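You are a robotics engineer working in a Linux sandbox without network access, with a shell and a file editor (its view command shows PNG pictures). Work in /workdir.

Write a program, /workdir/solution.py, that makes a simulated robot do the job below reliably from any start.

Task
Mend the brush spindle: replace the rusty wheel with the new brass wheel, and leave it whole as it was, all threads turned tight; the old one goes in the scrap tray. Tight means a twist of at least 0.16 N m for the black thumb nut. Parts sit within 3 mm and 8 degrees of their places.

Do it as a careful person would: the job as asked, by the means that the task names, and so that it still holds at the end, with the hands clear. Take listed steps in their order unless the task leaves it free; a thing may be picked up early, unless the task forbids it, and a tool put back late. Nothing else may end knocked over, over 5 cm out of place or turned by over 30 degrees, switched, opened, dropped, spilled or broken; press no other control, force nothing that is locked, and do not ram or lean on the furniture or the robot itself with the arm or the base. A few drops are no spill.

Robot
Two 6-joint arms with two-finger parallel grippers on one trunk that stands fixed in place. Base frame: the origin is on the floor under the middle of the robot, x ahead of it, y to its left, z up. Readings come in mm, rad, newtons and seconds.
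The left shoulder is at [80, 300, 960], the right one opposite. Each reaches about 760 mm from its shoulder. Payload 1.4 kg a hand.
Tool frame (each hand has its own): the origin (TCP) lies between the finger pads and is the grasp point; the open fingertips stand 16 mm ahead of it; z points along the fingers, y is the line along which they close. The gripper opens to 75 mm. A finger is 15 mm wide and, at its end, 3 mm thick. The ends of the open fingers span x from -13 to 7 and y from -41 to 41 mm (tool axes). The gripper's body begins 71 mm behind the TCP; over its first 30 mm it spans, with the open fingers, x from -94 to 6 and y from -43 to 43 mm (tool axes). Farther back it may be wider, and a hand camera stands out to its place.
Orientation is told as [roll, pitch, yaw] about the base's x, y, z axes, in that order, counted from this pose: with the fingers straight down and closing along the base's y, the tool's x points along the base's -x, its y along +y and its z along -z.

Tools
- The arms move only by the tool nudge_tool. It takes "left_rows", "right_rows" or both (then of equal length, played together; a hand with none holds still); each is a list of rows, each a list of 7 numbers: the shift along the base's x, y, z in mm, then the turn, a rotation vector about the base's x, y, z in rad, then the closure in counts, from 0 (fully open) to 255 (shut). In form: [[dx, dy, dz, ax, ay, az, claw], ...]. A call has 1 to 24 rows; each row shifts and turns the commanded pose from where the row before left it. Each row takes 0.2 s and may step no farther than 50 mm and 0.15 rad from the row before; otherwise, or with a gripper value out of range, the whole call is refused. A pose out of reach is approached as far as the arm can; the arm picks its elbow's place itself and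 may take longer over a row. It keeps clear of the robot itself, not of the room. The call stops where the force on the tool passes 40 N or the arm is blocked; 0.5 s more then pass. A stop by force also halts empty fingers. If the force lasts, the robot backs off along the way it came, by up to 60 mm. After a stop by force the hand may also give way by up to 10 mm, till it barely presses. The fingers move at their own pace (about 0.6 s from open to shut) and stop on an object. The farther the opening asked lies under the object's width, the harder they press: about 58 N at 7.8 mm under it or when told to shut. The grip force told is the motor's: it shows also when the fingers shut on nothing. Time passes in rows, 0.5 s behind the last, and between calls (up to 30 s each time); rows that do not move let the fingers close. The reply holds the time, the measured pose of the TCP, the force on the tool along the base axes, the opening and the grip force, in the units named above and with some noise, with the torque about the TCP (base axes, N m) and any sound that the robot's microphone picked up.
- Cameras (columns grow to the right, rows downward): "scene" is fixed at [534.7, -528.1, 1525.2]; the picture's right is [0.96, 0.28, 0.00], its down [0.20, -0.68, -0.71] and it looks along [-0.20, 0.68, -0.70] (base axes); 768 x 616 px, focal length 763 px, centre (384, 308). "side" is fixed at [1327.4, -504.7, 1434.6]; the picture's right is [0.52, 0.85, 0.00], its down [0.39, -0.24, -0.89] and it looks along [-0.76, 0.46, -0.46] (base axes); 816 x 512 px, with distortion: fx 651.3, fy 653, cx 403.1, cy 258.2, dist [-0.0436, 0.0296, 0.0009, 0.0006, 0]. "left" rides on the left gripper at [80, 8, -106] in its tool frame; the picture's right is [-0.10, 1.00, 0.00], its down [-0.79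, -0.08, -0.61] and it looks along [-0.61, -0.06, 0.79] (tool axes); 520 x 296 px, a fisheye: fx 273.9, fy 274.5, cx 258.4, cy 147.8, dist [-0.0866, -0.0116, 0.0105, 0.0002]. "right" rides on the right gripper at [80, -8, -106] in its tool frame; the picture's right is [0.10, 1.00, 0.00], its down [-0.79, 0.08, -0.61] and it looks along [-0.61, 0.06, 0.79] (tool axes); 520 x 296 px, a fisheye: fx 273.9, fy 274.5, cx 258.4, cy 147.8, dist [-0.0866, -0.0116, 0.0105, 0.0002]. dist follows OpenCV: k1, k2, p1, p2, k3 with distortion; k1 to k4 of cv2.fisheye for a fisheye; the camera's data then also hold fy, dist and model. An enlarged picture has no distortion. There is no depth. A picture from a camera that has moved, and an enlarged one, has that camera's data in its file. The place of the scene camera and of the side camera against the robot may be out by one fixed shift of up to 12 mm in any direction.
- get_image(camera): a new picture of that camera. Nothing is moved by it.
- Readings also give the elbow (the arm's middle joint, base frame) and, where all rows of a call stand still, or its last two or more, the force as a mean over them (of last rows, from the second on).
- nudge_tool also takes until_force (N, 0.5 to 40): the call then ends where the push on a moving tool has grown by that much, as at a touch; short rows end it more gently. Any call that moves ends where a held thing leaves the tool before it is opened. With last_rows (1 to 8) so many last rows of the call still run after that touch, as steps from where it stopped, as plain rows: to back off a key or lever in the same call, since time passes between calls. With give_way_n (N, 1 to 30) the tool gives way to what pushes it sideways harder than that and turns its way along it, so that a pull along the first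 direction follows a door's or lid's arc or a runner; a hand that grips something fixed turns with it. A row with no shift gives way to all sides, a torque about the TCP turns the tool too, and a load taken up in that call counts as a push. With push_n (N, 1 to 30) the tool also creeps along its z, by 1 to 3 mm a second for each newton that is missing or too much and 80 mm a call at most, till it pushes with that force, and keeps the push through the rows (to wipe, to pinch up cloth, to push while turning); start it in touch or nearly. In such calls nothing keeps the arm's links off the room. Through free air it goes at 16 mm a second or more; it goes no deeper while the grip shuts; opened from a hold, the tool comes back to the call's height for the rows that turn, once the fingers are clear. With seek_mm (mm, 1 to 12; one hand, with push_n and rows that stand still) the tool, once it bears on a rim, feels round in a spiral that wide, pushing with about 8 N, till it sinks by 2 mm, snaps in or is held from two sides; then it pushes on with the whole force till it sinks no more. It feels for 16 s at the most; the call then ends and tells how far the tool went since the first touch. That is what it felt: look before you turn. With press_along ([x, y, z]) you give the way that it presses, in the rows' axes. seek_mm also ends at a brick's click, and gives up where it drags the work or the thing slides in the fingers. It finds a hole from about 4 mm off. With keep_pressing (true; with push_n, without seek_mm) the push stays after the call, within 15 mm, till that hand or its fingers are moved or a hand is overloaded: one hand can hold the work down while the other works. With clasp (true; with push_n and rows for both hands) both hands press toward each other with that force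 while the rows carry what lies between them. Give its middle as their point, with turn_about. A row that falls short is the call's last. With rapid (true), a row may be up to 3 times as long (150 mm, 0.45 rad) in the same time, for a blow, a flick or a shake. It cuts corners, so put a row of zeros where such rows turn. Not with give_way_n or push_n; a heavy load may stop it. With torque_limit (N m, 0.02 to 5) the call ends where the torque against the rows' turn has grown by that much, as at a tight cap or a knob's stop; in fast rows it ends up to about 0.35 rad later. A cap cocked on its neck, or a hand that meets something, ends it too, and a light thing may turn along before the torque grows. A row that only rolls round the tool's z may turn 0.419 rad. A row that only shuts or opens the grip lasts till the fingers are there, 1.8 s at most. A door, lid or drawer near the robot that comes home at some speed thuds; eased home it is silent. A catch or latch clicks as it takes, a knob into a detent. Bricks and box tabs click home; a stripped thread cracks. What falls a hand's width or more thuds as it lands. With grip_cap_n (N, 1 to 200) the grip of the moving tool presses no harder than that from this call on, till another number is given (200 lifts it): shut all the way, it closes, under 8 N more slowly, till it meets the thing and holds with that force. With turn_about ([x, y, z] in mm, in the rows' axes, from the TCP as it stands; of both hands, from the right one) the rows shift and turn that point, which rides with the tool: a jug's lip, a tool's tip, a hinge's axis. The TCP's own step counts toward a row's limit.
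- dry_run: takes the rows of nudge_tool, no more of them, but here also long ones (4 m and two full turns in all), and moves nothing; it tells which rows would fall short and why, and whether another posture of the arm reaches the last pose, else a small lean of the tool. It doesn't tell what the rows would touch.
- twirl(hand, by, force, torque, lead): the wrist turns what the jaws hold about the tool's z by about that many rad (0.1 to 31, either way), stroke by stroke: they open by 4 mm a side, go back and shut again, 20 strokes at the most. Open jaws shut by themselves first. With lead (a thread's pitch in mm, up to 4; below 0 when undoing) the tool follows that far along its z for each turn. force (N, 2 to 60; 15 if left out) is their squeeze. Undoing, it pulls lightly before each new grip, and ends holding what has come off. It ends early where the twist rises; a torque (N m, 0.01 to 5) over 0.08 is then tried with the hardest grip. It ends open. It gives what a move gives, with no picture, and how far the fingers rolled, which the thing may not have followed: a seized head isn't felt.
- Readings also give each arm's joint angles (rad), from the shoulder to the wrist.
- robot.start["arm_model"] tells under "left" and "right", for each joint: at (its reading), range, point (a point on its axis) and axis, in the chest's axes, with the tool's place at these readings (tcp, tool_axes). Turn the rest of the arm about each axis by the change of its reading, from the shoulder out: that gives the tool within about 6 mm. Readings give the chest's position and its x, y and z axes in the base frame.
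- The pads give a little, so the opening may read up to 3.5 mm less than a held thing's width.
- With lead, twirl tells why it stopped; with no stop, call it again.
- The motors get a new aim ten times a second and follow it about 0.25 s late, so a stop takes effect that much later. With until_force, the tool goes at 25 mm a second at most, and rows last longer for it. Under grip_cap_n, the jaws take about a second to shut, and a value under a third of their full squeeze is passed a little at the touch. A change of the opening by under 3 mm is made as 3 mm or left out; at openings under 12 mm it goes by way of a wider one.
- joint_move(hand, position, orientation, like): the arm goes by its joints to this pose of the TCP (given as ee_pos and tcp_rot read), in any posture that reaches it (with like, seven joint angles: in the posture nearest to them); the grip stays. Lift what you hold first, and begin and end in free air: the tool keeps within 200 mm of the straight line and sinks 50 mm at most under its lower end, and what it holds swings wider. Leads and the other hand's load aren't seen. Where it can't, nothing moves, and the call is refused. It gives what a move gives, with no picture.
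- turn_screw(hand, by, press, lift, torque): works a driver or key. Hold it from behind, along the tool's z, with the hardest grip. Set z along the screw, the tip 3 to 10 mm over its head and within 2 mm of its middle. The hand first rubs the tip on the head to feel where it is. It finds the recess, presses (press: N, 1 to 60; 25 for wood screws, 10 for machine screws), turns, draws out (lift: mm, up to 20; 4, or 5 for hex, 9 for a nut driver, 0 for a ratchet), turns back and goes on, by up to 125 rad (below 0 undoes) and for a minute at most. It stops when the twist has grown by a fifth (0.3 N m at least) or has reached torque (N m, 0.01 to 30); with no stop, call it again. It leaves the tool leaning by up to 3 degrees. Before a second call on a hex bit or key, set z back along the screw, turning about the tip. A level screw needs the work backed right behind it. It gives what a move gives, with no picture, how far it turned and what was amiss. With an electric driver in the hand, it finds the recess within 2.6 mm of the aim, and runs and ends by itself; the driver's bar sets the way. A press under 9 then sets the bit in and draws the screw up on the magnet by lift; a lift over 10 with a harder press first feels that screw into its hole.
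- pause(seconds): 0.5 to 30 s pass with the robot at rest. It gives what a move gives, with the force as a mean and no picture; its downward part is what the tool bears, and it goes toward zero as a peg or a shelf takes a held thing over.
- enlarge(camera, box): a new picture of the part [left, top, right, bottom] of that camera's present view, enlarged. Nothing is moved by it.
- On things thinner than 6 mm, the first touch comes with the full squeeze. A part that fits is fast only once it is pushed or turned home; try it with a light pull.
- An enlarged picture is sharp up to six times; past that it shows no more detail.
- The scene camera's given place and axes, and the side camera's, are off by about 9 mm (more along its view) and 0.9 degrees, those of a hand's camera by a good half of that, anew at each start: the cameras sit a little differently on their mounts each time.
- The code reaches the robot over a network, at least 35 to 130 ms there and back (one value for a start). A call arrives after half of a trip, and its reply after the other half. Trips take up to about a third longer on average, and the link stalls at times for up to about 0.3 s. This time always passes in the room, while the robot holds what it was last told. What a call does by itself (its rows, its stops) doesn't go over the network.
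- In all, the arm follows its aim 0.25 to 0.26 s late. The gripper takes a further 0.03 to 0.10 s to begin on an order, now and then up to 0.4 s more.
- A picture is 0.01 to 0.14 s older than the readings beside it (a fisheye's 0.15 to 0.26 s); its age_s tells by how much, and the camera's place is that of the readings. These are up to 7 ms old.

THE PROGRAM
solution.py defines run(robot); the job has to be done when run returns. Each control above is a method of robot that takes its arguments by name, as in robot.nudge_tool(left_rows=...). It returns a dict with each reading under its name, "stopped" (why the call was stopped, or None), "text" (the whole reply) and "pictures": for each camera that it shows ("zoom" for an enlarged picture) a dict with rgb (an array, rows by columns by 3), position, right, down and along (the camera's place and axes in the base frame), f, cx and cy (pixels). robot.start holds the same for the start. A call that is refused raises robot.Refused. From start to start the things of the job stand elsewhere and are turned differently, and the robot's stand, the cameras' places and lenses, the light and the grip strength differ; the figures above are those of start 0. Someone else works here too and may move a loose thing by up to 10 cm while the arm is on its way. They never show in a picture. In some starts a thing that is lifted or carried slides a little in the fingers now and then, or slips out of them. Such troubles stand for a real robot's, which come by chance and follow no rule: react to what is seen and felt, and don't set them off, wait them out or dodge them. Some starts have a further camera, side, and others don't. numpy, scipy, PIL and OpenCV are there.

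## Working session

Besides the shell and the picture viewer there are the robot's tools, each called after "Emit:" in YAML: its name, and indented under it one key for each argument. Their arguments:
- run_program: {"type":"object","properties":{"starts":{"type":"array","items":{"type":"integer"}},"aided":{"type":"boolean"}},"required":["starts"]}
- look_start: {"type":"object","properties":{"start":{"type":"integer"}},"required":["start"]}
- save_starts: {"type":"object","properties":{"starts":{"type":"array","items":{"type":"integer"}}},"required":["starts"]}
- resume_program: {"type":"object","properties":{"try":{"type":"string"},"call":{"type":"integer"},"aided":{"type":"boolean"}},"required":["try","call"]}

Start 0 reads:
t: 0.0
left_ee_pos: [260.7, 293.8, 1002.3]
left_tcp_rot: [-0.012, 0.002, -0.003]
left_ft_force: [-0.8, 0.8, 0.2]
left_moment: [-0.03, 0.0, 0.01]
left_opening: 75.0
left_gripper_force: 0.0
left_joint angles: [0.019, -0.099, 0.0, 1.833, 1.41, 1.559, 0.014]
left_elbow: [54.0, 300.0, 1222.8]
right_ee_pos: [400.4, -297.4, 883.5]
right_tcp_rot: [0.007, -0.01, 0.009]
right_ft_force: [1.1, 0.1, -0.2]
right_moment: [-0.03, 0.0, 0.02]
right_opening: 75.0
right_gripper_force: 0.1
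right_joint angles: [0.005, 0.471, 0.0, 1.625, 1.035, 1.564, -0.003]
right_elbow: [200.2, -299.1, 1195.1]
chest position: [0.0, -0.2, 960.0]
chest axes: [[1.0, 0.0, 0.0], [0.0, 1.0, 0.0], [0.0, 0.0, 1.0]]
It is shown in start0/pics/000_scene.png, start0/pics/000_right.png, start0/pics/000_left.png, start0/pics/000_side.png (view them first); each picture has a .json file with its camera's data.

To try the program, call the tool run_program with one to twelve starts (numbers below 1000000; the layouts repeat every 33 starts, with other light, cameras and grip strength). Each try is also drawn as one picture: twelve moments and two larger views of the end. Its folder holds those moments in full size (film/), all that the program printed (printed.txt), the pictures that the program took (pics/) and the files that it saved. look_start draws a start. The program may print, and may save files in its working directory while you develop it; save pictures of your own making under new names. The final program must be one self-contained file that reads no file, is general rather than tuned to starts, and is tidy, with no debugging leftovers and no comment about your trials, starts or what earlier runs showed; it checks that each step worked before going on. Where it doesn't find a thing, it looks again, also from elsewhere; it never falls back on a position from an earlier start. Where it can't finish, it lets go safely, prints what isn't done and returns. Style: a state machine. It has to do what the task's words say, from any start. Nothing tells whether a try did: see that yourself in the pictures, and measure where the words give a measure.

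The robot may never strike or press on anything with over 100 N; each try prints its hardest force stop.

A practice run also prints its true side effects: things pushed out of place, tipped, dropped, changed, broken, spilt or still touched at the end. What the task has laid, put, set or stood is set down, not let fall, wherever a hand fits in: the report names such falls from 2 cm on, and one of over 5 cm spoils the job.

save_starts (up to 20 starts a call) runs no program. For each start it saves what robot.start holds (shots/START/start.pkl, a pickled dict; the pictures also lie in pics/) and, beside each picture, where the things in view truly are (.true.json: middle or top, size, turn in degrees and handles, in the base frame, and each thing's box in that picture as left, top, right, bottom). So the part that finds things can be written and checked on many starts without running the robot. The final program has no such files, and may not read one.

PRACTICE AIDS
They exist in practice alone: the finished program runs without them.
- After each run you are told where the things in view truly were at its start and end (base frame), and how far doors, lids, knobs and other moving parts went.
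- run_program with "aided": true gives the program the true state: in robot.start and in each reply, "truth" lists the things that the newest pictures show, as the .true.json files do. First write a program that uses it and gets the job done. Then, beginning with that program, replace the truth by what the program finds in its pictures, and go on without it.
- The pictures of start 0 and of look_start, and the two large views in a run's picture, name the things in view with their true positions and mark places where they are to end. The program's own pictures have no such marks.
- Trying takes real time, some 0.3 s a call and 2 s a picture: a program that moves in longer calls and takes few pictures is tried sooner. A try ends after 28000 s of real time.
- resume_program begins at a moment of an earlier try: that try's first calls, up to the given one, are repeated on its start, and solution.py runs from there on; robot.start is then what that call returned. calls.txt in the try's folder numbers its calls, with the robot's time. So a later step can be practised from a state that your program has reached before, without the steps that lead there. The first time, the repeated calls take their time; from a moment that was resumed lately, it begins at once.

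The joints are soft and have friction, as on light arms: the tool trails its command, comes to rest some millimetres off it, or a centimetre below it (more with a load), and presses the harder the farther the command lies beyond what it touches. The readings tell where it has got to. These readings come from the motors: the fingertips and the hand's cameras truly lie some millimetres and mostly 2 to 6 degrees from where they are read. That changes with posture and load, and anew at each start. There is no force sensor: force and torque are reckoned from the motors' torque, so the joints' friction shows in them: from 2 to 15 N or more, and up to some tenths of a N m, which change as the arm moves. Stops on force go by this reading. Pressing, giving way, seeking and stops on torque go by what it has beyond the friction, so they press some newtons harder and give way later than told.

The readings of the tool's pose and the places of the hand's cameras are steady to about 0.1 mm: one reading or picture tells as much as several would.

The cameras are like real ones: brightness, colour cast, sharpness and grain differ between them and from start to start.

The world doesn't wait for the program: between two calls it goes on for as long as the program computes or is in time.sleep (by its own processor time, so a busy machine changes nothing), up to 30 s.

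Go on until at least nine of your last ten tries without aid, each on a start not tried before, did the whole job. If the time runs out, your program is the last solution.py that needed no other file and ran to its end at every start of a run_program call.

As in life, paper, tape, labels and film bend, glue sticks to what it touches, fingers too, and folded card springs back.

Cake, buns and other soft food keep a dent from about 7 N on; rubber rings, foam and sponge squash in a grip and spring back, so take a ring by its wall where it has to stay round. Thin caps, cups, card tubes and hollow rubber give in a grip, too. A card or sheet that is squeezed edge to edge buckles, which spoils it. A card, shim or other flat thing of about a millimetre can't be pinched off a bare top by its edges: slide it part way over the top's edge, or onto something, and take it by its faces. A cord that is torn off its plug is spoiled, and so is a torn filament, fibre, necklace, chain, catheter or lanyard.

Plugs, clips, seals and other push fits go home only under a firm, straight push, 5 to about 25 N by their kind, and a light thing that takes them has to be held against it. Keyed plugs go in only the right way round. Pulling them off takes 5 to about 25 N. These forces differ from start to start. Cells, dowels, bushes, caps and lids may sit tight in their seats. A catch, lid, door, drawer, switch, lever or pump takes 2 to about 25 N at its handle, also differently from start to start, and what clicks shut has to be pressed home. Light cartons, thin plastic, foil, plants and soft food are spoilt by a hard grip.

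```bash
cd /workdir; ls -laR . | head -50; cat start0/pics/*.json; nproc; free -g; python3 -V; pip list 2>/dev/null
```

```text
.:
total 16
drwxr-xr-x  4 agent agent 4096 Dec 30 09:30 .
drwxr-xr-x 22 root  root  4096 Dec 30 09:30 ..
drwxr-xr-x  2 agent agent 4096 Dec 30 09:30 pics
drwxr-xr-x  3 agent agent 4096 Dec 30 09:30 start0

./pics:
total 8
drwxr-xr-x 2 agent agent 4096 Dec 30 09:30 .
drwxr-xr-x 4 agent agent 4096 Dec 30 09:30 ..

./start0:
total 12
drwxr-xr-x 3 agent agent 4096 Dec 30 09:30 .
drwxr-xr-x 4 agent agent 4096 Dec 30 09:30 ..
drwxr-xr-x 2 agent agent 4096 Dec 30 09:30 pics

./start0/pics:
total 1672
drwxr-xr-x 2 agent agent   4096 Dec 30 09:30 .
drwxr-xr-x 3 agent agent   4096 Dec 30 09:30 ..
-rw-r--r-- 1 agent agent    275 Jan  1  1970 000_left.json
-rw-r--r-- 1 agent agent 242238 Jan  1  1970 000_left.png
-rw-r--r-- 1 agent agent    273 Jan  1  1970 000_right.json
-rw-r--r-- 1 agent agent 264542 Jan  1  1970 000_right.png
-rw-r--r-- 1 agent agent    193 Jan  1  1970 000_scene.json
-rw-r--r-- 1 agent agent 626863 Jan  1  1970 000_scene.png
-rw-r--r-- 1 agent agent    274 Jan  1  1970 000_side.json
-rw-r--r-- 1 agent agent 541364 Jan  1  1970 000_side.png
{"position": [182.1, 303.4, 1107.5], "right": [0.1017, 0.9948, -0.0101], "down": [0.7873, -0.0743, 0.6121], "along": [0.6081, -0.0701, -0.7907], "f": 273.9, "cx": 258.4, "cy": 147.8, "fy": 274.5, "dist": [-0.0866, -0.0116, 0.0105, 0.0002], "model": "fisheye", "age_s": 0.229}{"position": [321.6, -305.6, 988.9], "right": [-0.1059, 0.9944, 0.0073], "down": [0.7798, 0.0785, 0.6211], "along": [0.6171, 0.0715, -0.7836], "f": 273.9, "cx": 258.4, "cy": 147.8, "fy": 274.5, "dist": [-0.0866, -0.0116, 0.0105, 0.0002], "model": "fisheye", "age_s": 0.174}{"position": [534.7, -528.1, 1525.2], "right": [0.9589, 0.2837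, 0.0], "down": [0.1998, -0.6752, -0.71], "along": [-0.2015, 0.6808, -0.7042], "f": 763.4, "cx": 384.0, "cy": 308.0, "age_s": 0.09}{"position": [1327.4, -504.7, 1434.6], "right": [0.5191, 0.8547, 0.0], "down": [0.392, -0.2381, -0.8886], "along": [-0.7595, 0.4613, -0.4586], "f": 651.3, "cx": 403.1, "cy": 258.2, "fy": 653.0, "dist": [-0.0436, 0.0296, 0.0009, 0.0006, 0], "model": "radial", "age_s": 0.079}2
               total        used        free      shared  buff/cache   available
Mem:               3           0           3           0           0           3
Swap:              0           0           0
Python 3.13.15
```

View /workdir/start0/pics/000_scene.png

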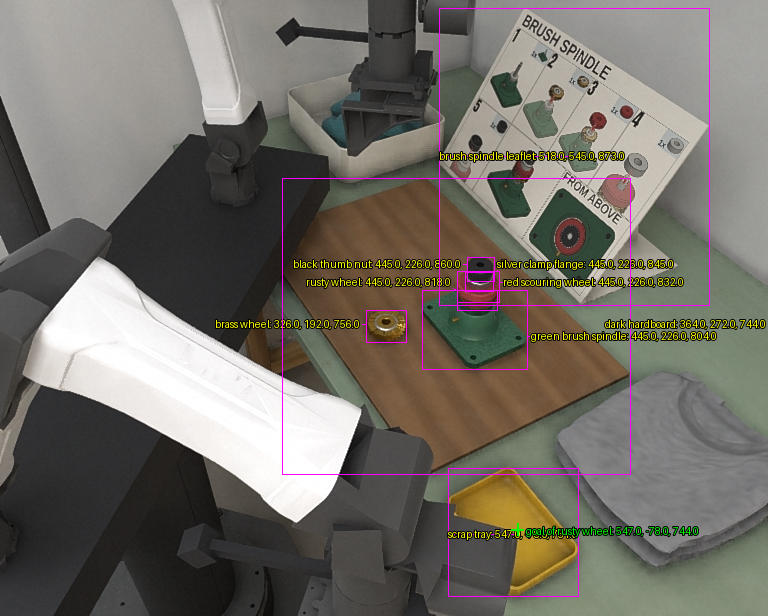

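View /workdir/start0/pics/000_right.png

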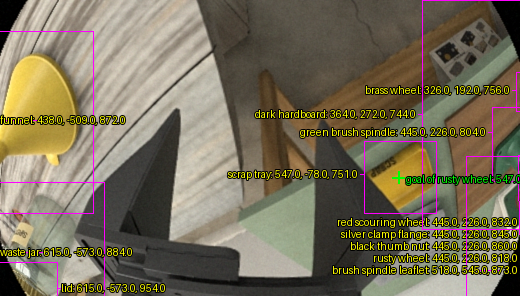

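View /workdir/start0/pics/000_left.png

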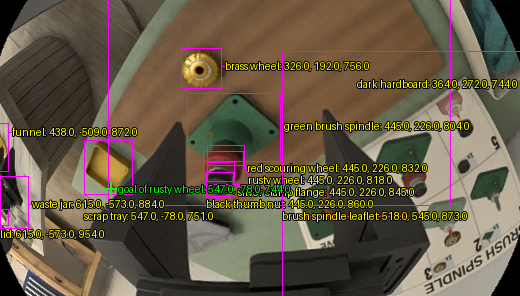

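View /workdir/start0/pics/000_side.png

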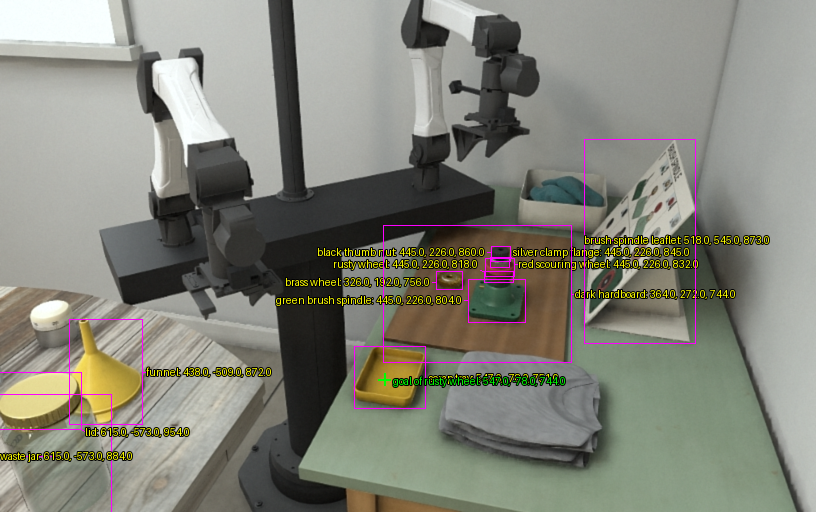

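Emit:
save_starts:
  starts: [0,1,2,3,4,5,6,7,8,9,10,11,12,13,14,15,16,17,18,19]

```text
shots/0: start.pkl, pics/000_scene.true.json, pics/000_right.true.json, pics/000_left.true.json, pics/000_side.true.json
shots/1: start.pkl, pics/000_scene.true.json, pics/000_right.true.json, pics/000_left.true.json, pics/000_side.true.json
shots/2: start.pkl, pics/000_scene.true.json, pics/000_right.true.json, pics/000_left.true.json, pics/000_side.true.json
shots/3: start.pkl, pics/000_scene.true.json, pics/000_right.true.json, pics/000_left.true.json, pics/000_side.true.json
shots/4: start.pkl, pics/000_scene.true.json, pics/000_right.true.json, pics/000_left.true.json, pics/000_side.true.json
shots/5: start.pkl, pics/000_scene.true.json, pics/000_right.true.json, pics/000_left.true.json, pics/000_side.true.json
shots/6: start.pkl, pics/000_scene.true.json, pics/000_right.true.json, pics/000_left.true.json, pics/000_side.true.json
shots/7: start.pkl, pics/000_scene.true.json, pics/000_right.true.json, pics/000_left.true.json, pics/000_side.true.json
shots/8: start.pkl, pics/000_scene.true.json, pics/000_right.true.json, pics/000_left.true.json, pics/000_side.true.json
shots/9: start.pkl, pics/000_scene.true.json, pics/000_right.true.json, pics/000_left.true.json, pics/000_side.true.json
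shots/10: start.pkl, pics/000_scene.true.json, pics/000_right.true.json, pics/000_left.true.json, pics/000_side.true.json
shots/11: start.pkl, pics/000_scene.true.json, pics/000_right.true.json, pics/000_left.true.json, pics/000_side.true.json
shots/12: start.pkl, pics/000_scene.true.json, pics/000_right.true.json, pics/000_left.true.json, pics/000_side.true.json
shots/13: start.pkl, pics/000_scene.true.json, pics/000_right.true.json, pics/000_left.true.json, pics/000_side.true.json
shots/14: start.pkl, pics/000_scene.true.json, pics/000_right.true.json, pics/000_left.true.json, pics/000_side.true.json
shots/15: start.pkl, pics/000_scene.true.json, pics/000_right.true.json, pics/000_left.true.json, pics/000_side.true.json
shots/16: start.pkl, pics/000_scene.true.json, pics/000_right.true.json, pics/000_left.true.json, pics/000_side.true.json
shots/17: start.pkl, pics/000_scene.true.json, pics/000_right.true.json, pics/000_left.true.json, pics/000_side.true.json
shots/18: start.pkl, pics/000_scene.true.json, pics/000_right.true.json, pics/000_left.true.json, pics/000_side.true.json
shots/19: start.pkl, pics/000_scene.true.json, pics/000_right.true.json, pics/000_left.true.json, pics/000_side.true.json
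```

```bash
cd /workdir; ls shots/0 shots/0/pics; cat shots/0/pics/000_scene.true.json; echo; cat shots/0/pics/000_left.true.json; python3 -c "
import pickle
d=pickle.load(open('shots/0/start.pkl','rb'))
for k,v in d.items():
    if k=='pictures':
        for c,p in v.items(): print(c,{kk:(vv.shape if kk=='rgb' else vv) for kk,vv in p.items()})
    else: print(k,':',v)
"
```

```text
shots/0:
pics
start.pkl

shots/0/pics:
000_left.json
000_left.png
000_left.true.json
000_right.json
000_right.png
000_right.true.json
000_scene.json
000_scene.png
000_scene.true.json
000_side.json
000_side.png
000_side.true.json
{"time_s": 0.0, "things": [{"name": "brass wheel", "centre": [326.0, 192.0, 756.0], "size": [56.0, 56.0, 14.0], "yaw": -11.0, "tilt": 0, "foot_top_z": [749.0, 763.0], "box": [366, 310, 406, 342]}, {"name": "red scouring wheel", "centre": [445.0, 226.0, 832.0], "size": [56.0, 56.0, 14.0], "yaw": -45.0, "tilt": 0, "foot_top_z": [825.0, 839.0], "box": [457, 271, 499, 302]}, {"name": "silver clamp flange", "centre": [445.0, 226.0, 845.0], "size": [36.0, 36.0, 12.0], "yaw": -45.0, "tilt": 0, "foot_top_z": [839.0, 851.0], "box": [465, 272, 493, 291]}, {"name": "black thumb nut", "centre": [445.0, 226.0, 860.0], "size": [34.0, 34.0, 18.0], "yaw": -45.0, "tilt": 0, "foot_top_z": [851.0, 869.0], "box": [467, 257, 494, 281]}, {"name": "rusty wheel", "centre": [445.0, 226.0, 818.0], "size": [56.0, 56.0, 14.0], "yaw": -45.0, "tilt": 0, "foot_top_z": [811.0, 825.0], "box": [457, 290, 497, 310]}, {"name": "scrap tray", "top": [547.0, -78.0, 744.0], "size": [122.0, 88.0], "yaw": -44.0}, {"name": "funnel", "centre": [438.0, -509.0, 872.0], "size": [135.0, 115.0, 125.0], "yaw": -5.0, "tilt": 0, "foot_top_z": [810.0, 935.0]}, {"name": "dark hardboard", "centre": [364.0, 272.0, 744.0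], "size": [530.0, 330.0, 9.0], "yaw": -45.0, "tilt": 0, "foot_top_z": [740.0, 749.0], "box": [282, 178, 630, 474]}, {"name": "scrap tray", "centre": [547.0, -78.0, 751.0], "size": [130.0, 96.0, 22.0], "yaw": -44.0, "tilt": 0, "foot_top_z": [740.0, 762.0], "box": [448, 468, 578, 596]}, {"name": "green brush spindle", "centre": [445.0, 226.0, 804.0], "size": [136.0, 100.0, 110.0], "yaw": -45.0, "tilt": 0, "foot_top_z": [749.0, 859.0], "box": [422, 290, 527, 369]}, {"name": "waste jar", "centre": [615.0, -573.0, 884.0], "size": [96.0, 96.0, 148.0], "yaw": -55.0, "tilt": 0, "foot_top_z": [810.0, 958.0]}, {"name": "lid", "centre": [615.0, -573.0, 954.0], "size": [82.0, 81.0, 15.0], "yaw": -55.0, "tilt": 0, "foot_top_z": [946.0, 961.0]}, {"name": "brush spindle leaflet", "centre": [518.0, 545.0, 873.0], "size": [420.0, 193.0, 265.0], "yaw": -47.0, "tilt": 0, "foot_top_z": [740.0, 1005.0], "box": [439, 8, 709, 305]}]}
{"time_s": 0.0, "things": [{"name": "brass wheel", "centre": [326.0, 192.0, 756.0], "size": [56.0, 56.0, 14.0], "yaw": -11.0, "tilt": 0, "foot_top_z": [749.0, 763.0], "box": [181, 48, 221, 88]}, {"name": "red scouring wheel", "centre": [445.0, 226.0, 832.0], "size": [56.0, 56.0, 14.0], "yaw": -45.0, "tilt": 0, "foot_top_z": [825.0, 839.0], "box": [203, 151, 243, 184]}, {"name": "silver clamp flange", "centre": [445.0, 226.0, 845.0], "size": [36.0, 36.0, 12.0], "yaw": -45.0, "tilt": 0, "foot_top_z": [839.0, 851.0], "box": [207, 162, 234, 181]}, {"name": "black thumb nut", "centre": [445.0, 226.0, 860.0], "size": [34.0, 34.0, 18.0], "yaw": -45.0, "tilt": 0, "foot_top_z": [851.0, 869.0], "box": [206, 172, 233, 196]}, {"name": "rusty wheel", "centre": [445.0, 226.0, 818.0], "size": [56.0, 56.0, 14.0], "yaw": -45.0, "tilt": 0, "foot_top_z": [811.0, 825.0], "box": [207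, 145, 244, 165]}, {"name": "scrap tray", "top": [547.0, -78.0, 744.0], "size": [122.0, 88.0], "yaw": -44.0}, {"name": "funnel", "centre": [438.0, -509.0, 872.0], "size": [135.0, 115.0, 125.0], "yaw": -5.0, "tilt": 0, "foot_top_z": [810.0, 935.0], "box": [-18, 123, 8, 171]}, {"name": "dark hardboard", "centre": [364.0, 272.0, 744.0], "size": [530.0, 330.0, 9.0], "yaw": -45.0, "tilt": 0, "foot_top_z": [740.0, 749.0], "box": [108, -33, 450, 205]}, {"name": "scrap tray", "centre": [547.0, -78.0, 751.0], "size": [130.0, 96.0, 22.0], "yaw": -44.0, "tilt": 0, "foot_top_z": [740.0, 762.0], "box": [84, 140, 132, 194]}, {"name": "green brush spindle", "centre": [445.0, 226.0, 804.0], "size": [136.0, 100.0, 110.0], "yaw": -45.0, "tilt": 0, "foot_top_z": [749.0, 859.0], "box": [187, 93, 280, 161]}, {"name": "waste jar", "centre": [615.0, -573.0, 884.0], "size": [96.0, 96.0, 148.0], "yaw": -55.0, "tilt": 0, "foot_top_z": [810.0, 958.0], "box": [0, 176, 28, 228]}, {"name": "lid", "centre": [615.0, -573.0, 954.0], "size": [82.0, 81.0, 15.0], "yaw": -55.0, "tilt": 0, "foot_top_z": [946.0, 961.0], "box": [-3, 209, 8, 225]}, {"name": "brush spindle leaflet", "centre": [518.0, 545.0, 873.0], "size": [420.0, 193.0, 265.0], "yaw": -47.0, "tilt": 0, "foot_top_z": [740.0, 1005.0], "box": [282, 51, 533, 331]}]}stopped : None
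text : t: 0.0
left_ee_pos: [260.7, 293.8, 1002.3]
left_tcp_rot: [-0.012, 0.002, -0.003]
left_ft_force: [-0.8, 0.8, 0.2]
left_moment: [-0.03, 0.0, 0.01]
left_opening: 75.0
left_gripper_force: 0.0
left_joint angles: [0.019, -0.099, 0.0, 1.833, 1.41, 1.559, 0.014]
left_elbow: [54.0, 300.0, 1222.8]
right_ee_pos: [400.4, -297.4, 883.5]
right_tcp_rot: [0.007, -0.01, 0.009]
right_ft_force: [1.1, 0.1, -0.2]
right_moment: [-0.03, 0.0, 0.02]
right_opening: 75.0
right_gripper_force: 0.1
right_joint angles: [0.005, 0.471, 0.0, 1.625, 1.035, 1.564, -0.003]
right_elbow: [200.2, -299.1, 1195.1]
chest position: [0.0, -0.2, 960.0]
chest axes: [[1.0, 0.0, 0.0], [0.0, 1.0, 0.0], [0.0, 0.0, 1.0]]
t : 0.0
left_ee_pos : [260.7, 293.8, 1002.3]
left_tcp_rot : [-0.012, 0.002, -0.003]
left_ft_force : [-0.8, 0.8, 0.2]
left_moment : [-0.03, 0.0, 0.01]
left_opening : 75.0
left_gripper_force : 0.0
left_joint angles : [0.019, -0.099, 0.0, 1.833, 1.41, 1.559, 0.014]
left_elbow : [54.0, 300.0, 1222.8]
right_ee_pos : [400.4, -297.4, 883.5]
right_tcp_rot : [0.007, -0.01, 0.009]
right_ft_force : [1.1, 0.1, -0.2]
right_moment : [-0.03, 0.0, 0.02]
right_opening : 75.0
right_gripper_force : 0.1
right_joint angles : [0.005, 0.471, 0.0, 1.625, 1.035, 1.564, -0.003]
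right_elbow : [200.2, -299.1, 1195.1]
chest position : [0.0, -0.2, 960.0]
chest axes : [[1.0, 0.0, 0.0], [0.0, 1.0, 0.0], [0.0, 0.0, 1.0]]
scene {'position': array([ 534.7, -528.1, 1525.2]), 'right': array([0.9589, 0.2837, 0.    ]), 'down': array([ 0.1998, -0.6752, -0.71  ]), 'along': array([-0.2015,  0.6808, -0.7042]), 'f': 763.4, 'cx': 384.0, 'cy': 308.0, 'age_s': 0.09, 'rgb': (616, 768, 3)}
right {'position': array([ 321.6, -305.6,  988.9]), 'right': array([-0.1059,  0.9944,  0.0073]), 'down': array([0.7798, 0.0785, 0.6211]), 'along': array([ 0.6171,  0.0715, -0.7836]), 'f': 273.9, 'cx': 258.4, 'cy': 147.8, 'fy': 274.5, 'dist': array([-0.0866, -0.0116,  0.0105,  0.0002]), 'model': 'fisheye', 'age_s': 0.174, 'rgb': (296, 520, 3)}
left {'position': array([ 182.1,  303.4, 1107.5]), 'right': array([ 0.1017,  0.9948, -0.0101]), 'down': array([ 0.7873, -0.0743,  0.6121]), 'along': array([ 0.6081, -0.0701, -0.7907]), 'f': 273.9, 'cx': 258.4, 'cy': 147.8, 'fy': 274.5, 'dist': array([-0.0866, -0.0116,  0.0105,  0.0002]), 'model': 'fisheye', 'age_s': 0.229, 'rgb': (296, 520, 3)}
side {'position': array([1327.4, -504.7, 1434.6]), 'right': array([0.5191, 0.8547, 0.    ]), 'down': array([ 0.392 , -0.2381, -0.8886]), 'along': array([-0.7595,  0.4613, -0.4586]), 'f': 651.3, 'cx': 403.1, 'cy': 258.2, 'fy': 653.0, 'dist': array([-0.0436,  0.0296,  0.0009,  0.0006,  0.    ]), 'model': 'radial', 'age_s': 0.079, 'rgb': (512, 816, 3)}
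arm_model : {'left': {'at': [0.01833, -0.09948, 0.00017, 1.8326, 1.4097, 1.55893, 0.01449], 'range': [[-2.58309, 3.01942], [-1.53589, 2.05949], [0.0, 0.0], [0.03491, 3.05433], [-1.53589, 1.53589], [0.03491, 3.10669], [-2.05949, 2.05949]], 'point': [[60.0, 300.0, -40.9], [80.0, 299.6, 0.0], [80.0, 299.6, 0.0], [53.8, 300.1, 262.7], [305.2, 295.5, 282.3], [344.6, 294.8, 208.3], [305.1, 295.1, 173.0]], 'axis': [[0.0, 0.0, -1.0], [0.0184, 0.9998, 0.0], [0.0, 0.0, 0.0], [0.0184, 0.9998, 0.0], [0.0184, 0.9998, 0.0], [0.9998, -0.0184, -0.0011], [0.0013, 0.0118, 0.9999]], 'slides': [False, False, False, False, False, False, False], 'tcp': [260.9, 293.7, 42.1], 'tool_axes': [[-1.0, 0.0038, 0.0013], [0.0038, 0.9999, -0.0118], [-0.0013, -0.0118, -0.9999]]}, 'right': {'at': [0.00489, 0.47124, 0.0, 1.62525, 1.03481, 1.56416, -0.00367], 'range': [[-2.58309, 3.01942], [-1.53589, 2.05949], [0.0, 0.0], [0.03491, 3.05433], [-1.53589, 1.53589], [0.03491, 3.10669], [-2.05949, 2.05949]], 'point': [[60.0, -300.0, -40.9], [80.0, -299.9, 0.0], [80.0, -299.9, 0.0], [199.8, -299.3, 235.2], [441.9, -298.1, 164.2], [482.1, -297.9, 90.6], [443.0, -297.9, 54.9]], 'axis': [[0.0, 0.0, 1.0], [-0.0049, 1.0, 0.0], [0.0, 0.0, 0.0], [-0.0049, 1.0, 0.0], [-0.0049, 1.0, 0.0], [-0.9999, -0.0049, -0.0105], [0.0104, 0.0067, -0.9999]], 'slides': [False, False, False, False, False, False, False], 'tcp': [400.4, -297.4, -76.5], 'tool_axes': [[-0.9999, -0.0085, -0.0105], [-0.0085, 0.9999, 0.0066], [0.0104, 0.0067, -0.9999]]}}
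```

Emit:
save_starts:
  starts: [20,21,22,23,24,25,26,27,28,29,30,31,32]

```text
shots/20: start.pkl, pics/000_scene.true.json, pics/000_right.true.json, pics/000_left.true.json, pics/000_side.true.json
shots/21: start.pkl, pics/000_scene.true.json, pics/000_right.true.json, pics/000_left.true.json, pics/000_side.true.json
shots/22: start.pkl, pics/000_scene.true.json, pics/000_right.true.json, pics/000_left.true.json, pics/000_side.true.json
shots/23: start.pkl, pics/000_scene.true.json, pics/000_right.true.json, pics/000_left.true.json, pics/000_side.true.json
shots/24: start.pkl, pics/000_scene.true.json, pics/000_right.true.json, pics/000_left.true.json, pics/000_side.true.json
shots/25: start.pkl, pics/000_scene.true.json, pics/000_right.true.json, pics/000_left.true.json, pics/000_side.true.json
shots/26: start.pkl, pics/000_scene.true.json, pics/000_right.true.json, pics/000_left.true.json, pics/000_side.true.json
shots/27: start.pkl, pics/000_scene.true.json, pics/000_right.true.json, pics/000_left.true.json, pics/000_side.true.json
shots/28: start.pkl, pics/000_scene.true.json, pics/000_right.true.json, pics/000_left.true.json, pics/000_side.true.json
shots/29: start.pkl, pics/000_scene.true.json, pics/000_right.true.json, pics/000_left.true.json, pics/000_side.true.json
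shots/30: start.pkl, pics/000_scene.true.json, pics/000_right.true.json, pics/000_left.true.json, pics/000_side.true.json
shots/31: start.pkl, pics/000_scene.true.json, pics/000_right.true.json, pics/000_left.true.json, pics/000_side.true.json
shots/32: start.pkl, pics/000_scene.true.json, pics/000_right.true.json, pics/000_left.true.json, pics/000_side.true.json
```

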